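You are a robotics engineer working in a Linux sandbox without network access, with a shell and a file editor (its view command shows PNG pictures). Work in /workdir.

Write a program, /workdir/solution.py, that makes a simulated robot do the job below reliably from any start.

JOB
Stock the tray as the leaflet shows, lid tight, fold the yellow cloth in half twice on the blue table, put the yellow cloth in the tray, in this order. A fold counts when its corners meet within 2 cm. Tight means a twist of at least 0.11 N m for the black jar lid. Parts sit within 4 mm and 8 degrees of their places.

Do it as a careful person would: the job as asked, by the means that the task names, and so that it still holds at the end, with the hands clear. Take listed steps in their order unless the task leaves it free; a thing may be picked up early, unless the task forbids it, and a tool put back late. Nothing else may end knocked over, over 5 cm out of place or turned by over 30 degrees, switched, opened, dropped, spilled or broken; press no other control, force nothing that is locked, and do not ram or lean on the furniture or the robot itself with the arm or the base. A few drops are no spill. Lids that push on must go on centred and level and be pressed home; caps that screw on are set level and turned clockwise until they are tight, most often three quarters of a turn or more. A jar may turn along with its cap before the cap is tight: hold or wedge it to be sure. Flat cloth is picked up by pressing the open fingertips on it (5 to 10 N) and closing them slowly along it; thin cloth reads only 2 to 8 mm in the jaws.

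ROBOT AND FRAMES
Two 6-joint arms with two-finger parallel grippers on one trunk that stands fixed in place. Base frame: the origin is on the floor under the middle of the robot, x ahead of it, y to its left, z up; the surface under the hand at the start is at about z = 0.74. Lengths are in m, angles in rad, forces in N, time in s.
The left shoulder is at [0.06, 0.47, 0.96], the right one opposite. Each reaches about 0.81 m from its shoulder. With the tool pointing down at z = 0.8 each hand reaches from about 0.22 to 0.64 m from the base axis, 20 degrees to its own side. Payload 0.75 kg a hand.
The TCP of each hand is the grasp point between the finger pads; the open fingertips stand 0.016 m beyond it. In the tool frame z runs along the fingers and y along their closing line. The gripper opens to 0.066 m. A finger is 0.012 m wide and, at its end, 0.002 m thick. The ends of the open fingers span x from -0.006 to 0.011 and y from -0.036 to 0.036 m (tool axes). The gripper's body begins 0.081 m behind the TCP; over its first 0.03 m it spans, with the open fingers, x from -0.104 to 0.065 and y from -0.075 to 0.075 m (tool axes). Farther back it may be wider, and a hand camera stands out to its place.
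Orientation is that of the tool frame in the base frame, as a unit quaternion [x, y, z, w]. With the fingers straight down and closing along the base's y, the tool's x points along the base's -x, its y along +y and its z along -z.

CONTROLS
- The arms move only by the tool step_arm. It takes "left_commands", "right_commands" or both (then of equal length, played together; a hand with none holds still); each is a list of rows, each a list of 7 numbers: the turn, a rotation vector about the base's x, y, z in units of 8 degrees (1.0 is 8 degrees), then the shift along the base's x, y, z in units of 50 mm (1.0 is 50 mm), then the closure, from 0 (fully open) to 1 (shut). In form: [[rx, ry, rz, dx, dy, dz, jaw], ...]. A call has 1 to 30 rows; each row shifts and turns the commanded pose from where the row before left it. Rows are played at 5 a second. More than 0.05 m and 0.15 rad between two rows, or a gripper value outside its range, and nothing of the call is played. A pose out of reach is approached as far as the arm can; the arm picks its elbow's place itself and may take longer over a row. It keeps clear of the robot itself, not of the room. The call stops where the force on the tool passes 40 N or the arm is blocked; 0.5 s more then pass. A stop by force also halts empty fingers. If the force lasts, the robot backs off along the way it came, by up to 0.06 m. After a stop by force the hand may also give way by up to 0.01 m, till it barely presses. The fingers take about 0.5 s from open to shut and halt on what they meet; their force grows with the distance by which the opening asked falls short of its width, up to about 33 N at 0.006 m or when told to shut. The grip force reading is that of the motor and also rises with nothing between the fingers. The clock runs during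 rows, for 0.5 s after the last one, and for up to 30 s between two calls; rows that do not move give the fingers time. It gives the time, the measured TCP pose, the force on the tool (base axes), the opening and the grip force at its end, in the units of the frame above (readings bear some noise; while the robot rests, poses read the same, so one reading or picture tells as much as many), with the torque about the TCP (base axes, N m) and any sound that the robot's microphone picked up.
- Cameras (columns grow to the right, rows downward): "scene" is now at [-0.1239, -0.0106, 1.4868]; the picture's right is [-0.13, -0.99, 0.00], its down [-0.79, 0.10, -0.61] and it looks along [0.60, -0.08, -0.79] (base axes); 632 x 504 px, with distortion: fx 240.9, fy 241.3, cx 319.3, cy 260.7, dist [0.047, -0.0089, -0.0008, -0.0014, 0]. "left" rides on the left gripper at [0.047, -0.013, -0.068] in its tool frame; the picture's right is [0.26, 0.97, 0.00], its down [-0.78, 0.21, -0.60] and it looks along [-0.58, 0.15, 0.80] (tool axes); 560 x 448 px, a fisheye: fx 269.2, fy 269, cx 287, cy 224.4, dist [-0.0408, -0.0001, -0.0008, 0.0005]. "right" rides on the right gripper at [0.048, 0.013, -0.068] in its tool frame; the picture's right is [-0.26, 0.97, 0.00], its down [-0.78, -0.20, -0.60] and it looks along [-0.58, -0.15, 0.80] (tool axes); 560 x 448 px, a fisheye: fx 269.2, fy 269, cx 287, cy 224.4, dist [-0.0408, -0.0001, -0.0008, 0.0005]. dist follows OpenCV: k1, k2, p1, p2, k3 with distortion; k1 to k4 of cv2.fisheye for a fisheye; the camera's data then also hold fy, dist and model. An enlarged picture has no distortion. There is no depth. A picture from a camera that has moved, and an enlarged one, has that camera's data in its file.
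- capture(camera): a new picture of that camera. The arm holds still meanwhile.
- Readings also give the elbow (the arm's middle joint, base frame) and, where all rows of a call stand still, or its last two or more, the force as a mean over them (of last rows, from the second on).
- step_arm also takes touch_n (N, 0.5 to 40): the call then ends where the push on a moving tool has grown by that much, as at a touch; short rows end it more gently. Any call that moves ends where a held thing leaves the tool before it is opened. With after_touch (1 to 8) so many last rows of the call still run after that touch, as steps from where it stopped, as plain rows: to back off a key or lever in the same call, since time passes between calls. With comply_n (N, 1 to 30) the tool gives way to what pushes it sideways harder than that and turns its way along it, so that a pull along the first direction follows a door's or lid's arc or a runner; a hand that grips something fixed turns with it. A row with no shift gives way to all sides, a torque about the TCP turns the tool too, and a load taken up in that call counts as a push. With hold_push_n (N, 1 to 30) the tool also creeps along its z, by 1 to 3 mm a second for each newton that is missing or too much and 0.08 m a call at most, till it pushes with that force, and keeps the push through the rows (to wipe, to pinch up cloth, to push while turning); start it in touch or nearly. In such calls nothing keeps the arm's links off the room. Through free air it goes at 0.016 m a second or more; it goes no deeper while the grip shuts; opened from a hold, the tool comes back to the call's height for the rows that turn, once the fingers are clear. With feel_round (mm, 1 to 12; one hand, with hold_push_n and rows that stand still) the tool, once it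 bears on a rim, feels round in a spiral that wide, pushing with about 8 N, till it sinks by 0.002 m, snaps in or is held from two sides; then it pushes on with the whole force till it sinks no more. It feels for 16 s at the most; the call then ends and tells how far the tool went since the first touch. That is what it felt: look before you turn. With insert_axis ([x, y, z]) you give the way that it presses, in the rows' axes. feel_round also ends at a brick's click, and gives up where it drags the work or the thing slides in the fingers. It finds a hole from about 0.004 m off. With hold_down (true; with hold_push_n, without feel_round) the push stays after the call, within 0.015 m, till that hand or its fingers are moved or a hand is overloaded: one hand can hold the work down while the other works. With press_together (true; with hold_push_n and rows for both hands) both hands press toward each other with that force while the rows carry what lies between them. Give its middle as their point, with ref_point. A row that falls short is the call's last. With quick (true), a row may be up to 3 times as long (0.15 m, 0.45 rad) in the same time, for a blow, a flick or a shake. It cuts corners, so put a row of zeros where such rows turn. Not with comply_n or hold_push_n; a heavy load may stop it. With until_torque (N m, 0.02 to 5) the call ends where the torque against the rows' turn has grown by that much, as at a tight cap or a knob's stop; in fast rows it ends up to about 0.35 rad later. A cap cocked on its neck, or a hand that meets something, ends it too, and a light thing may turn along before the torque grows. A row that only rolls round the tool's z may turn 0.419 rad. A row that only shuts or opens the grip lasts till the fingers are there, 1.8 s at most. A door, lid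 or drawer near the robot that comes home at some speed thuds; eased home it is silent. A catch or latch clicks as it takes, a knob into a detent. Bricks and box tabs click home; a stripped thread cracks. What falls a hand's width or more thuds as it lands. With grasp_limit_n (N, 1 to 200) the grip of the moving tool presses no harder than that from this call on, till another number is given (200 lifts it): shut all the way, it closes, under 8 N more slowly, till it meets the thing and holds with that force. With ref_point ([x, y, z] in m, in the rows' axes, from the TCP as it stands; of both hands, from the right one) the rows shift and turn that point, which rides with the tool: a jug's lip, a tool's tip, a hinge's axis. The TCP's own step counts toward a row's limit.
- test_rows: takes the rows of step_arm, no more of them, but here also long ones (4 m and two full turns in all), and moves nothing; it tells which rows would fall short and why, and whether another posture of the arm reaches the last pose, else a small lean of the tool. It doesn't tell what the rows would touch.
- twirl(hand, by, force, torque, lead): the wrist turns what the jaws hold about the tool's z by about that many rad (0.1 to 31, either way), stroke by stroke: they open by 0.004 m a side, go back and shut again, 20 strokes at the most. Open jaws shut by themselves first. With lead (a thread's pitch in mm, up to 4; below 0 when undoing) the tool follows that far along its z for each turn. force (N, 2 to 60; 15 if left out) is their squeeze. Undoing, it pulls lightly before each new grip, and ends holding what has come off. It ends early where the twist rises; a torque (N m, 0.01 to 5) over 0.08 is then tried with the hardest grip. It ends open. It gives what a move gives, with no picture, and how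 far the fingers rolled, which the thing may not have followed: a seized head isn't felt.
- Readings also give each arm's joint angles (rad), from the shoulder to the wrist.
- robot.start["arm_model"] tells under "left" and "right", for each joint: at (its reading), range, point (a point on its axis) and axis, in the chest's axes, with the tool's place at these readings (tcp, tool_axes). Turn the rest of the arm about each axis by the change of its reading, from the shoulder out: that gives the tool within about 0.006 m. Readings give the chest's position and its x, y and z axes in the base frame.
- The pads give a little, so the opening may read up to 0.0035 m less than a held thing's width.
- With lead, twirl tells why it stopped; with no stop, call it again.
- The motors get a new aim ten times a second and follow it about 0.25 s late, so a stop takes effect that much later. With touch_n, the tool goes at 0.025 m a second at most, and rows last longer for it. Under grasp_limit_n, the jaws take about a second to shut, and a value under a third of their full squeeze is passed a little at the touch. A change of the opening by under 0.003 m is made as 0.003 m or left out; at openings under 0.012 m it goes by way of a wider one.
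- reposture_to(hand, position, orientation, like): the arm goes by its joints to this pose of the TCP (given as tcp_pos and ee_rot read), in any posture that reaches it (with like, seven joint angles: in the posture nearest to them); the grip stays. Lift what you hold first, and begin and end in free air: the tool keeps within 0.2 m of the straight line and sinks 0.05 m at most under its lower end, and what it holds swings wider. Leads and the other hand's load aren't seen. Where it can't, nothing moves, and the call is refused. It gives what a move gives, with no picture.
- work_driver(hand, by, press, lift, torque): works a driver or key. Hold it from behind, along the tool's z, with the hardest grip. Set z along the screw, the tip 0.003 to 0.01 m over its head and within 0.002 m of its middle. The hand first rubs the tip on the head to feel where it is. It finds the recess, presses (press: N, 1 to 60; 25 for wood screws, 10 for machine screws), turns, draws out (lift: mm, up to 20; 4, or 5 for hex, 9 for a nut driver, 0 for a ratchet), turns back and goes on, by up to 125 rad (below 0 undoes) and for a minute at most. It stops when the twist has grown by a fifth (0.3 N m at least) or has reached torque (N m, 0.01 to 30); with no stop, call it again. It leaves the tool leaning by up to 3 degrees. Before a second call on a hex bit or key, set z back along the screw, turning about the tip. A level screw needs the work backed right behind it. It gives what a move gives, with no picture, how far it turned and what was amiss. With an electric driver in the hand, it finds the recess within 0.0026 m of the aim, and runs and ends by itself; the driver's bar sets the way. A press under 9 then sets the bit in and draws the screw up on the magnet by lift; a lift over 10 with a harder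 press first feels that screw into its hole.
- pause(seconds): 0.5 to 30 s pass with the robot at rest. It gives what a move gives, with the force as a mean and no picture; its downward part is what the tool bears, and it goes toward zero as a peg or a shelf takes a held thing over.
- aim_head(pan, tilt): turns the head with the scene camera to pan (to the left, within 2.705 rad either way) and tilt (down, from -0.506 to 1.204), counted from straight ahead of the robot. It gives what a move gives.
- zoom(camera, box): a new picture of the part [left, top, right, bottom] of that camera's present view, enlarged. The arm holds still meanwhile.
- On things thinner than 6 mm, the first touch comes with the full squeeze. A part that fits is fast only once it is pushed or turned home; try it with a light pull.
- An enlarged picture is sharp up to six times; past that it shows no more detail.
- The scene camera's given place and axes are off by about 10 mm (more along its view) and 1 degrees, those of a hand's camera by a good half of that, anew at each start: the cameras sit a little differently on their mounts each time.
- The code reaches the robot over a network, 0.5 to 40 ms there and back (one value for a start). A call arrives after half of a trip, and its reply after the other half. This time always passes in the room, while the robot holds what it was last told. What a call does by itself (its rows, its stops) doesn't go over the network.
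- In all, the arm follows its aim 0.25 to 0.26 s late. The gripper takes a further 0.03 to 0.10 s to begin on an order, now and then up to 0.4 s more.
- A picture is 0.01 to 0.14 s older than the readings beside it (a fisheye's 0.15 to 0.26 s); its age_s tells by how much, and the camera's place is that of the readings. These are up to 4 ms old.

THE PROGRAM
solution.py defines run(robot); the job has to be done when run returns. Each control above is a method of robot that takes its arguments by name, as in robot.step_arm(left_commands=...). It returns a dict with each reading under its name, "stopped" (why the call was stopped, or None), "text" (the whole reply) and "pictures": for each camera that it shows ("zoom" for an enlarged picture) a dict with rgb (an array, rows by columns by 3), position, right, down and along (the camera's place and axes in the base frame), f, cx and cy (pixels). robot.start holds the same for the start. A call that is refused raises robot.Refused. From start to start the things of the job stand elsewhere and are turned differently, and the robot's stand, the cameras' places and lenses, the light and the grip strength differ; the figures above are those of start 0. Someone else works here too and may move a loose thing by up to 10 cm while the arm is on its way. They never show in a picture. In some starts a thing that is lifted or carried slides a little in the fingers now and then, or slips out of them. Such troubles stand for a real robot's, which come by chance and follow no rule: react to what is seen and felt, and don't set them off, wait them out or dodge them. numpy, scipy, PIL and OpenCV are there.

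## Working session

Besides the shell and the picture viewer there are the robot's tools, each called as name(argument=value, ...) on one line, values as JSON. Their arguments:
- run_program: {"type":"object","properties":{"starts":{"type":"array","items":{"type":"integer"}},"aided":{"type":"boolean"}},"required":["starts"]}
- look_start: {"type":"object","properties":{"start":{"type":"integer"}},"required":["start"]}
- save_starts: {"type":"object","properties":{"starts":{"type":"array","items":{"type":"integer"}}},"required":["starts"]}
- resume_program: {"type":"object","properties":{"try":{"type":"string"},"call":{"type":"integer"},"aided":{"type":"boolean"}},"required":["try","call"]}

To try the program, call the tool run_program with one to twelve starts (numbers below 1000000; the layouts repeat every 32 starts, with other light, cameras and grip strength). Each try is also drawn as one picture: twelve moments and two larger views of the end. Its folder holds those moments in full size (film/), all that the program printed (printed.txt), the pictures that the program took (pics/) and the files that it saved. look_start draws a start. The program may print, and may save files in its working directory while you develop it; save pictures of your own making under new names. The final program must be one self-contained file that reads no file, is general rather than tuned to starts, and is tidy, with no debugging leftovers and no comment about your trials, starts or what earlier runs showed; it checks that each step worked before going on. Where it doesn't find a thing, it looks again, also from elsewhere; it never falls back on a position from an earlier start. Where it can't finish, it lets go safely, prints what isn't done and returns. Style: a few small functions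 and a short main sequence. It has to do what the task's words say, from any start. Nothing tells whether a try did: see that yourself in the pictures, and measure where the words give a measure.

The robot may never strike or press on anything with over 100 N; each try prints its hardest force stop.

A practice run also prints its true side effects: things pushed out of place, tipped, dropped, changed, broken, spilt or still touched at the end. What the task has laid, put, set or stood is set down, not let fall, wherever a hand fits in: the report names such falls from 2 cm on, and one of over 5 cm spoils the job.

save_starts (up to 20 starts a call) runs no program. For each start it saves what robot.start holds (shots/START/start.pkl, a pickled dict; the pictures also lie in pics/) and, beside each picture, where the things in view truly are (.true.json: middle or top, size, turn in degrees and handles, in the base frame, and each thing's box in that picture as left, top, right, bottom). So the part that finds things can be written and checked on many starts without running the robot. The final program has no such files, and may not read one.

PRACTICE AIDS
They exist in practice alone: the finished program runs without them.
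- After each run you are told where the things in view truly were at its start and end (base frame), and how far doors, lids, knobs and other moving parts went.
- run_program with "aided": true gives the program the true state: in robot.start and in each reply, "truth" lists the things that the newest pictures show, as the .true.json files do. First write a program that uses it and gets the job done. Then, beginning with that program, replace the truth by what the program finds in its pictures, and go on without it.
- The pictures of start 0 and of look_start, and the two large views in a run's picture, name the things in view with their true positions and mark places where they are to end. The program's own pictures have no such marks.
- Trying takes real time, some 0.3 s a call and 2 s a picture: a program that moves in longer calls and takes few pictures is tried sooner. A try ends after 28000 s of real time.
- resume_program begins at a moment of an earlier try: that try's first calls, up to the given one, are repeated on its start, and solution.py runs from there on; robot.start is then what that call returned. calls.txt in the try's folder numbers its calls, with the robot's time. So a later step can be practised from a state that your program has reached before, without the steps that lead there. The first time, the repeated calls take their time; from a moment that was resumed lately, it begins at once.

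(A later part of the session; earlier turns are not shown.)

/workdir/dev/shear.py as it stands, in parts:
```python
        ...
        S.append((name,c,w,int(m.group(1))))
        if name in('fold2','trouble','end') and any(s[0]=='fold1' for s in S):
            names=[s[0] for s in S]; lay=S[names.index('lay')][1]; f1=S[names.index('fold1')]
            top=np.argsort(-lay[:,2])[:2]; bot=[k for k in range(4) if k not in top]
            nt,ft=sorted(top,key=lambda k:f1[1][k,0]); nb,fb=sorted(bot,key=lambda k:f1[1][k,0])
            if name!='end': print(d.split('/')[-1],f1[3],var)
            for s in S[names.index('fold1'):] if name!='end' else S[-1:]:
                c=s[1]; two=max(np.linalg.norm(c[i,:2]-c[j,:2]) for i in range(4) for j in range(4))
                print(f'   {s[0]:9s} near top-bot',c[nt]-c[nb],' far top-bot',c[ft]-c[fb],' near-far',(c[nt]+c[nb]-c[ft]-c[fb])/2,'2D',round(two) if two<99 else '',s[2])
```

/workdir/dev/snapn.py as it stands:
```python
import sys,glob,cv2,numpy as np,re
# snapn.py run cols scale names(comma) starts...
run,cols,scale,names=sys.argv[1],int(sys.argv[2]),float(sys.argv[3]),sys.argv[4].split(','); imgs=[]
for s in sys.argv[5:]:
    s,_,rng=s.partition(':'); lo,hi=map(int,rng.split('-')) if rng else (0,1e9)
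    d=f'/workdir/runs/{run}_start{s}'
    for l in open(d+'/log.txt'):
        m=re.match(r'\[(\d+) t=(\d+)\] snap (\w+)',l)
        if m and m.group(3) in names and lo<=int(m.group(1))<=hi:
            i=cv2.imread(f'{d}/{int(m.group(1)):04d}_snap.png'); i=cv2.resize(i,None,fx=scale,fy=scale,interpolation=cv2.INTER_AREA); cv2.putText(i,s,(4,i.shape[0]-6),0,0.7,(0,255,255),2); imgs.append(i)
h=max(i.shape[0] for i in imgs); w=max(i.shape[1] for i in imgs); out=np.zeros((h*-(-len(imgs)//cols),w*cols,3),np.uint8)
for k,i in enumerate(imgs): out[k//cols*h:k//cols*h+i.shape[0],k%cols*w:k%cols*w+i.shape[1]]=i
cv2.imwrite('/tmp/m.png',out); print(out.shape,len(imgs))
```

```bash
cd /workdir && python3 - <<'EOF'
p='dev/shear.py'; s=open(p).read()
s=s.replace("if name in('fold2','trouble','end') and any(s[0]=='fold1' for s in S):","if name in('trouble','end') and any(s[0]=='turned' for s in S):")
s=s.replace("f1=S[names.index('fold1')]","f1=S[names.index('turned')]").replace("if name!='end': print(","print(").replace("for s in S[names.index('fold1'):] if name!='end' else S[-1:]:","for s in [s for s in S[names.index('fold1'):] if s[0] not in('creased','held')]:")
s=s.replace("""'2D',round(two) if two<99 else '',s[2])""","""'2D',round(two) if two<99 else '','3D',round(three) if two<99 else '',s[2])""").replace("                print(f'   {s[0]","                three=max(np.linalg.norm(c[i]-c[j]) for i in range(4) for j in range(4))\n                print(f'   {s[0]")
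open(p,'w').write(s)
EOF
python3 dev/shear.py 032; grep -h "trouble the\|stopped in" runs/032_start*/log.txt | cut -c1-220
```

```text
032_start0 198 {'limit': 420, 'iron': 1}
   fold1     near top-bot [11. 11.  6.]  far top-bot [-3.  3. 13.]  near-far [   4. -307.   -4.] 2D  3D  []
   turned    near top-bot [ 12. -11.   5.]  far top-bot [ 3.  3. 12.]  near-far [-304.  -13.   -4.] 2D  3D  []
   gathered  near top-bot [  0. -10.  22.]  far top-bot [ 2.  2. 11.]  near-far [-258.  -23.   10.] 2D  3D  ['0.0025', '0.0027']
   lifted    near top-bot [ 2. -9. 22.]  far top-bot [ 2.  2. 11.]  near-far [-227.  -24.   70.] 2D  3D  ['0.0026', '0.0027']
   lay       near top-bot [ 1. -9. 22.]  far top-bot [12. 32. -6.]  near-far [224.   0. 114.] 2D  3D  ['0.0026', '0.0027']
   fold2     near top-bot [-10. -11.   7.]  far top-bot [12. 32. -7.]  near-far [-13.   2.   0.] 2D 34 3D 35 []
   patted    near top-bot [ 0. -2.  2.]  far top-bot [ 9. 35. -6.]  near-far [-20.   2.  -1.] 2D 36 3D 37 []
   end       near top-bot [-6. -2.  1.]  far top-bot [34. -8. -7.]  near-far [ 3. 16.  1.] 2D 35 3D 36 []
032_start1 185 {'limit': 420, 'iron': 0}
   fold1     near top-bot [8. 9. 7.]  far top-bot [-6. -1.  4.]  near-far [  16. -309.   -4.] 2D  3D  []
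   turned    near top-bot [ 9. -7.  7.]  far top-bot [-1.  6.  5.]  near-far [-310.  -16.   -6.] 2D  3D  []
   gathered  near top-bot [  1. -17.  22.]  far top-bot [-2.  6.  5.]  near-far [-268.  -24.    8.] 2D  3D  ['0.0029', '0.0038']
   lifted    near top-bot [  3. -17.  22.]  far top-bot [-2.  6.  5.]  near-far [-234.  -22.   66.] 2D  3D  ['0.0029', '0.0035']
   lay       near top-bot [  2. -17.  23.]  far top-bot [15. 27. -1.]  near-far [224.  -4. 121.] 2D  3D  ['0.0029', '0.0035']
   fold2     near top-bot [-12. -13.  11.]  far top-bot [13. 29.  0.]  near-far [-12.   6.   6.] 2D 32 3D 32 []
   patted    near top-bot [ -3. -11.   0.]  far top-bot [16. 28.  0.]  near-far [-16.   6.   0.] 2D 32 3D 32 []
   trouble   near top-bot [-9. -6.  3.]  far top-bot [31. -3.  0.]  near-far [ 1. 12.  2.] 2D 31 3D 31 []
032_start2 235 {'limit': 420, 'iron': 1}
   fold1     near top-bot [-1.  5. 15.]  far top-bot [-2. 10.  6.]  near-far [  -2. -306.   -2.] 2D  3D  []
   turned    near top-bot [ 5.  1. 15.]  far top-bot [11.  2.  5.]  near-far [-306.   -8.   -2.] 2D  3D  []
   gathered  near top-bot [1. 0. 2.]  far top-bot [11.  2.  5.]  near-far [-240.  -21.    4.] 2D  3D  ['0.0078', '0.0031']
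   lifted    near top-bot [1. 1. 2.]  far top-bot [11.  2.  5.]  near-far [-203.  -26.   66.] 2D  3D  ['0.0074', '0.0031']
   lay       near top-bot [ 67. 104.  82.]  far top-bot [ 54. 130.   0.]  near-far [194. -22.  76.] 2D  3D  ['0.0074', '0.0031']
   trouble   near top-bot [ 67. 104.  82.]  far top-bot [ 54. 130.   0.]  near-far [194. -22.  76.] 2D  3D  ['0.0074', '0.0031']
032_start3 254 {'limit': 420, 'iron': 1}
   fold1     near top-bot [18. -8.  5.]  far top-bot [ -5. -12.   8.]  near-far [  22. -305.   -2.] 2D  3D  []
   turned    near top-bot [ -7. -19.   4.]  far top-bot [-12.   6.   8.]  near-far [-306.  -20.   -2.] 2D  3D  []
   gathered  near top-bot [ 2. 19.  1.]  far top-bot [-10.   5.   8.]  near-far [-226.  -22.   12.] 2D  3D  ['0.0082', '0.0032']
   lifted    near top-bot [ 9. 19.  0.]  far top-bot [-10.   5.   8.]  near-far [-190.  -30.   70.] 2D  3D  ['0.0081', '0.0031']
   lay       near top-bot [ 39. 182.  74.]  far top-bot [31. 76. -1.]  near-far [227. -39.  78.] 2D  3D  ['0.0082', '0.0031']
   trouble   near top-bot [ 39. 182.  74.]  far top-bot [31. 76. -1.]  near-far [227. -39.  78.] 2D  3D  ['0.0082', '0.0031']
032_start4 212 {'limit': 420, 'iron': 1}
   fold1     near top-bot [0. 0. 1.]  far top-bot [ 9. -6.  2.]  near-far [  -6. -307.    2.] 2D  3D  []
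   turned    near top-bot [0. 0. 1.]  far top-bot [-6. -9.  2.]  near-far [-307.   -4.    2.] 2D  3D  []
   gathered  near top-bot [ 3. -2.  6.]  far top-bot [ -5. -10.   2.]  near-far [-255.  -18.    8.] 2D  3D  ['0.0034', '0.0037']
   lifted    near top-bot [ 7. -2. 48.]  far top-bot [ -6. -10.   2.]  near-far [-220.  -33.   59.] 2D  3D  ['0.003', '0.0037']
   lay       near top-bot [-8.  0. 38.]  far top-bot [22.  6. -5.]  near-far [148. -56.  82.] 2D  3D  ['0.0028', '0.0036']
   fold2     near top-bot [2. 4. 6.]  far top-bot [22.  7.  5.]  near-far [-26.  10.   4.] 2D 38 3D 38 []
   patted    near top-bot [4. 5. 1.]  far top-bot [22.  8.  5.]  near-far [-30.  12.   2.] 2D 43 3D 43 []
   end       near top-bot [0. 0. 5.]  far top-bot [  7. -14.   4.]  near-far [16. 40.  6.] 2D 49 3D 49 []
032_start5 230 {'limit': 420, 'iron': 0}
   fold1     near top-bot [1. 8. 2.]  far top-bot [4. 5. 9.]  near-far [   4. -312.   -0.] 2D  3D  []
   turned    near top-bot [ 8. -1.  2.]  far top-bot [ 4. -5. 10.]  near-far [-313.   -2.   -1.] 2D  3D  []
   gathered  near top-bot [ -2. -10.   5.]  far top-bot [-4.  5.  8.]  near-far [-246.  -16.   -2.] 2D  3D  ['0.0051', '0.0027']
   lifted    near top-bot [-9. -5.  5.]  far top-bot [-4.  5.  8.]  near-far [-212.  -34.   28.] 2D  3D  ['0.0051', '0.0027']
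   trouble   near top-bot [-10.  -7.   6.]  far top-bot [-10.   5.   7.]  near-far [-212.  -30.   66.] 2D  3D  ['0.0051', '0.0027']
032_start11 185 {'limit': 420, 'iron': 0}
   fold1     near top-bot [ 0. 14. 13.]  far top-bot [-3. -3.  9.]  near-far [ -34. -306.    2.] 2D  3D  []
   turned    near top-bot [13.  1. 13.]  far top-bot [-3.  2.  8.]  near-far [-307.  -14.    2.] 2D  3D  []
   gathered  near top-bot [ 0.  2. 10.]  far top-bot [-3.  1.  8.]  near-far [-234.  -26.   15.] 2D  3D  ['0.0048', '0.0024']
   lifted    near top-bot [ 1.  2. 11.]  far top-bot [-3.  2.  8.]  near-far [-203.  -29.   74.] 2D  3D  ['0.0048', '0.0024']
   lay       near top-bot [ 0.  3. 10.]  far top-bot [17. 26. -5.]  near-far [198. -68. 116.] 2D  3D  ['0.0036', '0.0024']
   fold2     near top-bot [0. 6. 7.]  far top-bot [12. 28. -3.]  near-far [14.  9. 12.] 2D 33 3D 36 []
   patted    near top-bot [-2.  5.  5.]  far top-bot [12. 27. -1.]  near-far [14. 11.  6.] 2D 33 3D 34 []
   end       near top-bot [ 3. -1.  6.]  far top-bot [30. -6. -4.]  near-far [ 10. -16.   7.] 2D 34 3D 35 []
032_start13 270 {'limit': 420, 'iron': 1}
   fold1     near top-bot [-1. -1. 11.]  far top-bot [  3. -15.  12.]  near-far [ -11. -305.   -0.] 2D  3D  []
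   turned    near top-bot [ 1.  2. 11.]  far top-bot [-14.  -4.  12.]  near-far [-306.    3.   -0.] 2D  3D  []
   gathered  near top-bot [0. 3. 2.]  far top-bot [-13.  -4.  13.]  near-far [-242.   -8.   10.] 2D  3D  ['0.0032', '0.0073']
   lifted    near top-bot [0. 1. 2.]  far top-bot [-13.  -4.  13.]  near-far [-208.  -12.   68.] 2D  3D  ['0.0032', '0.0073']
   lay       near top-bot [0. 1. 1.]  far top-bot [ 2.  3. -4.]  near-far [210. -37. 118.] 2D  3D  ['0.0032', '0.0073']
   fold2     near top-bot [-3.  1. -1.]  far top-bot [ 2.  4. -1.]  near-far [-8. -2. 11.] 2D 12 3D 16 []
   patted    near top-bot [3. 7. 1.]  far top-bot [ 3.  3. -1.]  near-far [-14.   0.   3.] 2D 18 3D 18 []
   end       near top-bot [ 4. -5.  0.]  far top-bot [ 2.  0. -2.]  near-far [-3.  6.  9.] 2D 11 3D 15 []
032_start14 203 {'limit': 420, 'iron': 1}
   fold1     near top-bot [-5. 20. 10.]  far top-bot [ 6. -7. 15.]  near-far [ -10. -304.   -2.] 2D  3D  []
   turned    near top-bot [19.  8.  9.]  far top-bot [ -6. -10.  16.]  near-far [-304.  -25.   -4.] 2D  3D  []
   gathered  near top-bot [ 2.  5. 10.]  far top-bot [-11.  -9.  16.]  near-far [-254.  -26.    6.] 2D  3D  ['0.0023', '0.0062']
   lifted    near top-bot [4. 4. 9.]  far top-bot [-11.  -9.  17.]  near-far [-220.  -30.   70.] 2D  3D  ['0.0023', '0.0059']
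   lay       near top-bot [2. 6. 8.]  far top-bot [ 9. 15. -1.]  near-far [238.  -6. 114.] 2D  3D  ['0.0023', '0.0059']
   fold2     near top-bot [3. 6. 9.]  far top-bot [10. 15. -2.]  near-far [ 4.  4. 14.] 2D 18 3D 25 []
   patted    near top-bot [3. 7. 7.]  far top-bot [ 8. 15. -1.]  near-far [4. 5. 9.] 2D 18 3D 22 []
   end       near top-bot [ 4. -5.  8.]  far top-bot [14. -3. -3.]  near-far [ 10. -21.  10.] 2D 31 3D 34 []
032_start18 219 {'limit': 420, 'iron': 0}
   fold1     near top-bot [-2.  7. 15.]  far top-bot [ 0.  4. -2.]  near-far [  -6. -306.   -2.] 2D  3D  []
   turned    near top-bot [ 7.  3. 14.]  far top-bot [10. -2. -9.]  near-far [-310.   -6.   -2.] 2D  3D  []
   gathered  near top-bot [12.  7. 23.]  far top-bot [10. -2. -9.]  near-far [-268.  -20.    8.] 2D  3D  ['0.0031', '0.0026']
   lifted    near top-bot [13.  6. 23.]  far top-bot [ 9. -2. -9.]  near-far [-236.  -15.   66.] 2D  3D  ['0.0031', '0.0024']
   lay       near top-bot [11.  8. 23.]  far top-bot [-3. 15.  0.]  near-far [229.   4. 114.] 2D  3D  ['0.0031', '0.0024']
   fold2     near top-bot [-3.  2. 24.]  far top-bot [-1. 15.  2.]  near-far [-2.  4. 22.] 2D 15 3D 38 []
   patted    near top-bot [-18.   5.  13.]  far top-bot [-2. 10.  0.]  near-far [-1.  4.  6.] 2D 19 3D 23 []
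   end       near top-bot [-1.  1. 20.]  far top-bot [ 8.  0. -1.]  near-far [ 2. -8. 16.] 2D 11 3D 27 []
032_start19 195 {'limit': 420, 'iron': 0}
   fold1     near top-bot [-1.  4. 12.]  far top-bot [1. 0. 9.]  near-far [  17. -307.    2.] 2D  3D  []
   turned    near top-bot [ 2.  3. 13.]  far top-bot [ 0. -1.  9.]  near-far [-308.  -28.    2.] 2D  3D  []
   gathered  near top-bot [36. -4. 50.]  far top-bot [-1. -2.  9.]  near-far [-240.  -39.   20.] 2D  3D  ['0.0039', '0.002']
   lifted    near top-bot [ 9. 12. 87.]  far top-bot [-4. -3.  9.]  near-far [-198.  -62.   47.] 2D  3D  ['0.0039', '0.002']
   trouble   near top-bot [-10.  10.  89.]  far top-bot [-8. -3.  9.]  near-far [-185.  -64.   70.] 2D  3D  ['0.0039', '0.002']
[254 t=388] move2 right [ 0.4108 -0.3291  0.7761] [ -2.7 142.5  27.7   0.4  -0.1   0.1] [-0.9 -1.4 -0.9] 0.0 stopped in row 14 (right hand): the held thing left the tool; the commanded pose is now the measured one
[254 t=388] trouble the cloth could not be carried
[114 t=165] move2 left [ 0.4249 -0.0245  0.8381] [-19.2 -59.8 -78.4   0.7   0.8  -0.5] [-8.2  8.8  3.3] 0.0168 stopped in row 1 (left hand): the force on the tool passed its limit at 40 N (the readings are from after the
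[221 t=329] sweep left 0.0331 moved [-4.6 -1.9 -0.8] off [ 1.4 -1.7 -2.4] [-0.9  0.4  3.4] stopped in row 2 (left hand): the force on the tool passed its limit at 40 N (the readings are from after the stop); the commande
[221 t=329] sweep right 0.0328 moved [-2.7  1.5 -0.4] off [ 0.6 -0.  -1.6] [3.3 6.4 2.5] stopped in row 2 (left hand): the force on the tool passed its limit at 40 N (the readings are from after the stop); the commanded 
[212 t=322] sweep left 0.0417 moved [-3.9 -0.7 -0.3] off [-0.4 -1.9 -1.9] [-1.8  1.2  3.5] stopped in row 1 (right hand): the force on the tool passed its limit at 40 N (the readings are from after the stop); the command
[212 t=322] sweep right 0.0406 moved [-1.8  1.2  0. ] off [ 0.3 -1.  -0.5] [1.3 3.  0.5] stopped in row 1 (right hand): the force on the tool passed its limit at 40 N (the readings are from after the stop); the commanded
[249 t=355] trouble the cloth could not be carried
[293 t=416] trouble the cloth did not lie flat
[312 t=455] trouble the cloth did not lie flat
[230 t=343] sweep left 0.0335 moved [-7.9 -0.5 -0.6] off [ 1.5 -1.6 -2. ] [-4.6  2.7  8. ] stopped in row 2 (right hand): the force on the tool passed its limit at 40 N (the readings are from after the stop); the command
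[230 t=343] sweep right 0.0415 moved [-2.7  0.6 -0.6] off [ 1.7 -0.7 -0.8] [2.1 4.5 3.8] stopped in row 2 (right hand): the force on the tool passed its limit at 40 N (the readings are from after the stop); the commanded
[248 t=375] sweep left 0.0343 moved [-7.2 -0.7 -0.6] off [-1.3  0.4 -1.5] [-4.6  2.1  8.6] stopped in row 2 (right hand): the force on the tool passed its limit at 40 N (the readings are from after the stop); the command
[248 t=375] sweep right 0.0413 moved [-2.2  0.8 -0.1] off [-0.1 -0.2 -0.7] [3.4 6.6 2.7] stopped in row 2 (right hand): the force on the tool passed its limit at 40 N (the readings are from after the stop); the commanded
[285 t=408] trouble the cloth could not be carried
[108 t=146] move2 left [0.267  0.3187 1.046 ] [ 340.9  -36.5 -260.3    0.2   -3.1  -47.9] [ 0.9 -0.6  3.2] 0.0025 stopped in row 3 (right hand): the force on the tool passed its limit at 40 N (the readings are from after
[108 t=146] move2 right [ 0.263  -0.0101  1.046 ] [  94.7   55.9 -286.3   -0.     1.   -47.4] [ -7.8 -14.7   4.1] 0.002 stopped in row 3 (right hand): the force on the tool passed its limit at 40 N (the readings are from
[108 t=146] trouble the cloth could not be carried
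```

```bash
cd /workdir && python3 dev/snapn.py 032 6 0.5 turned,fold2,patted,end 0 1 4 11 13 14 18 2>&1 | tail -3
```

```text
(1260, 1896, 3) 27
```

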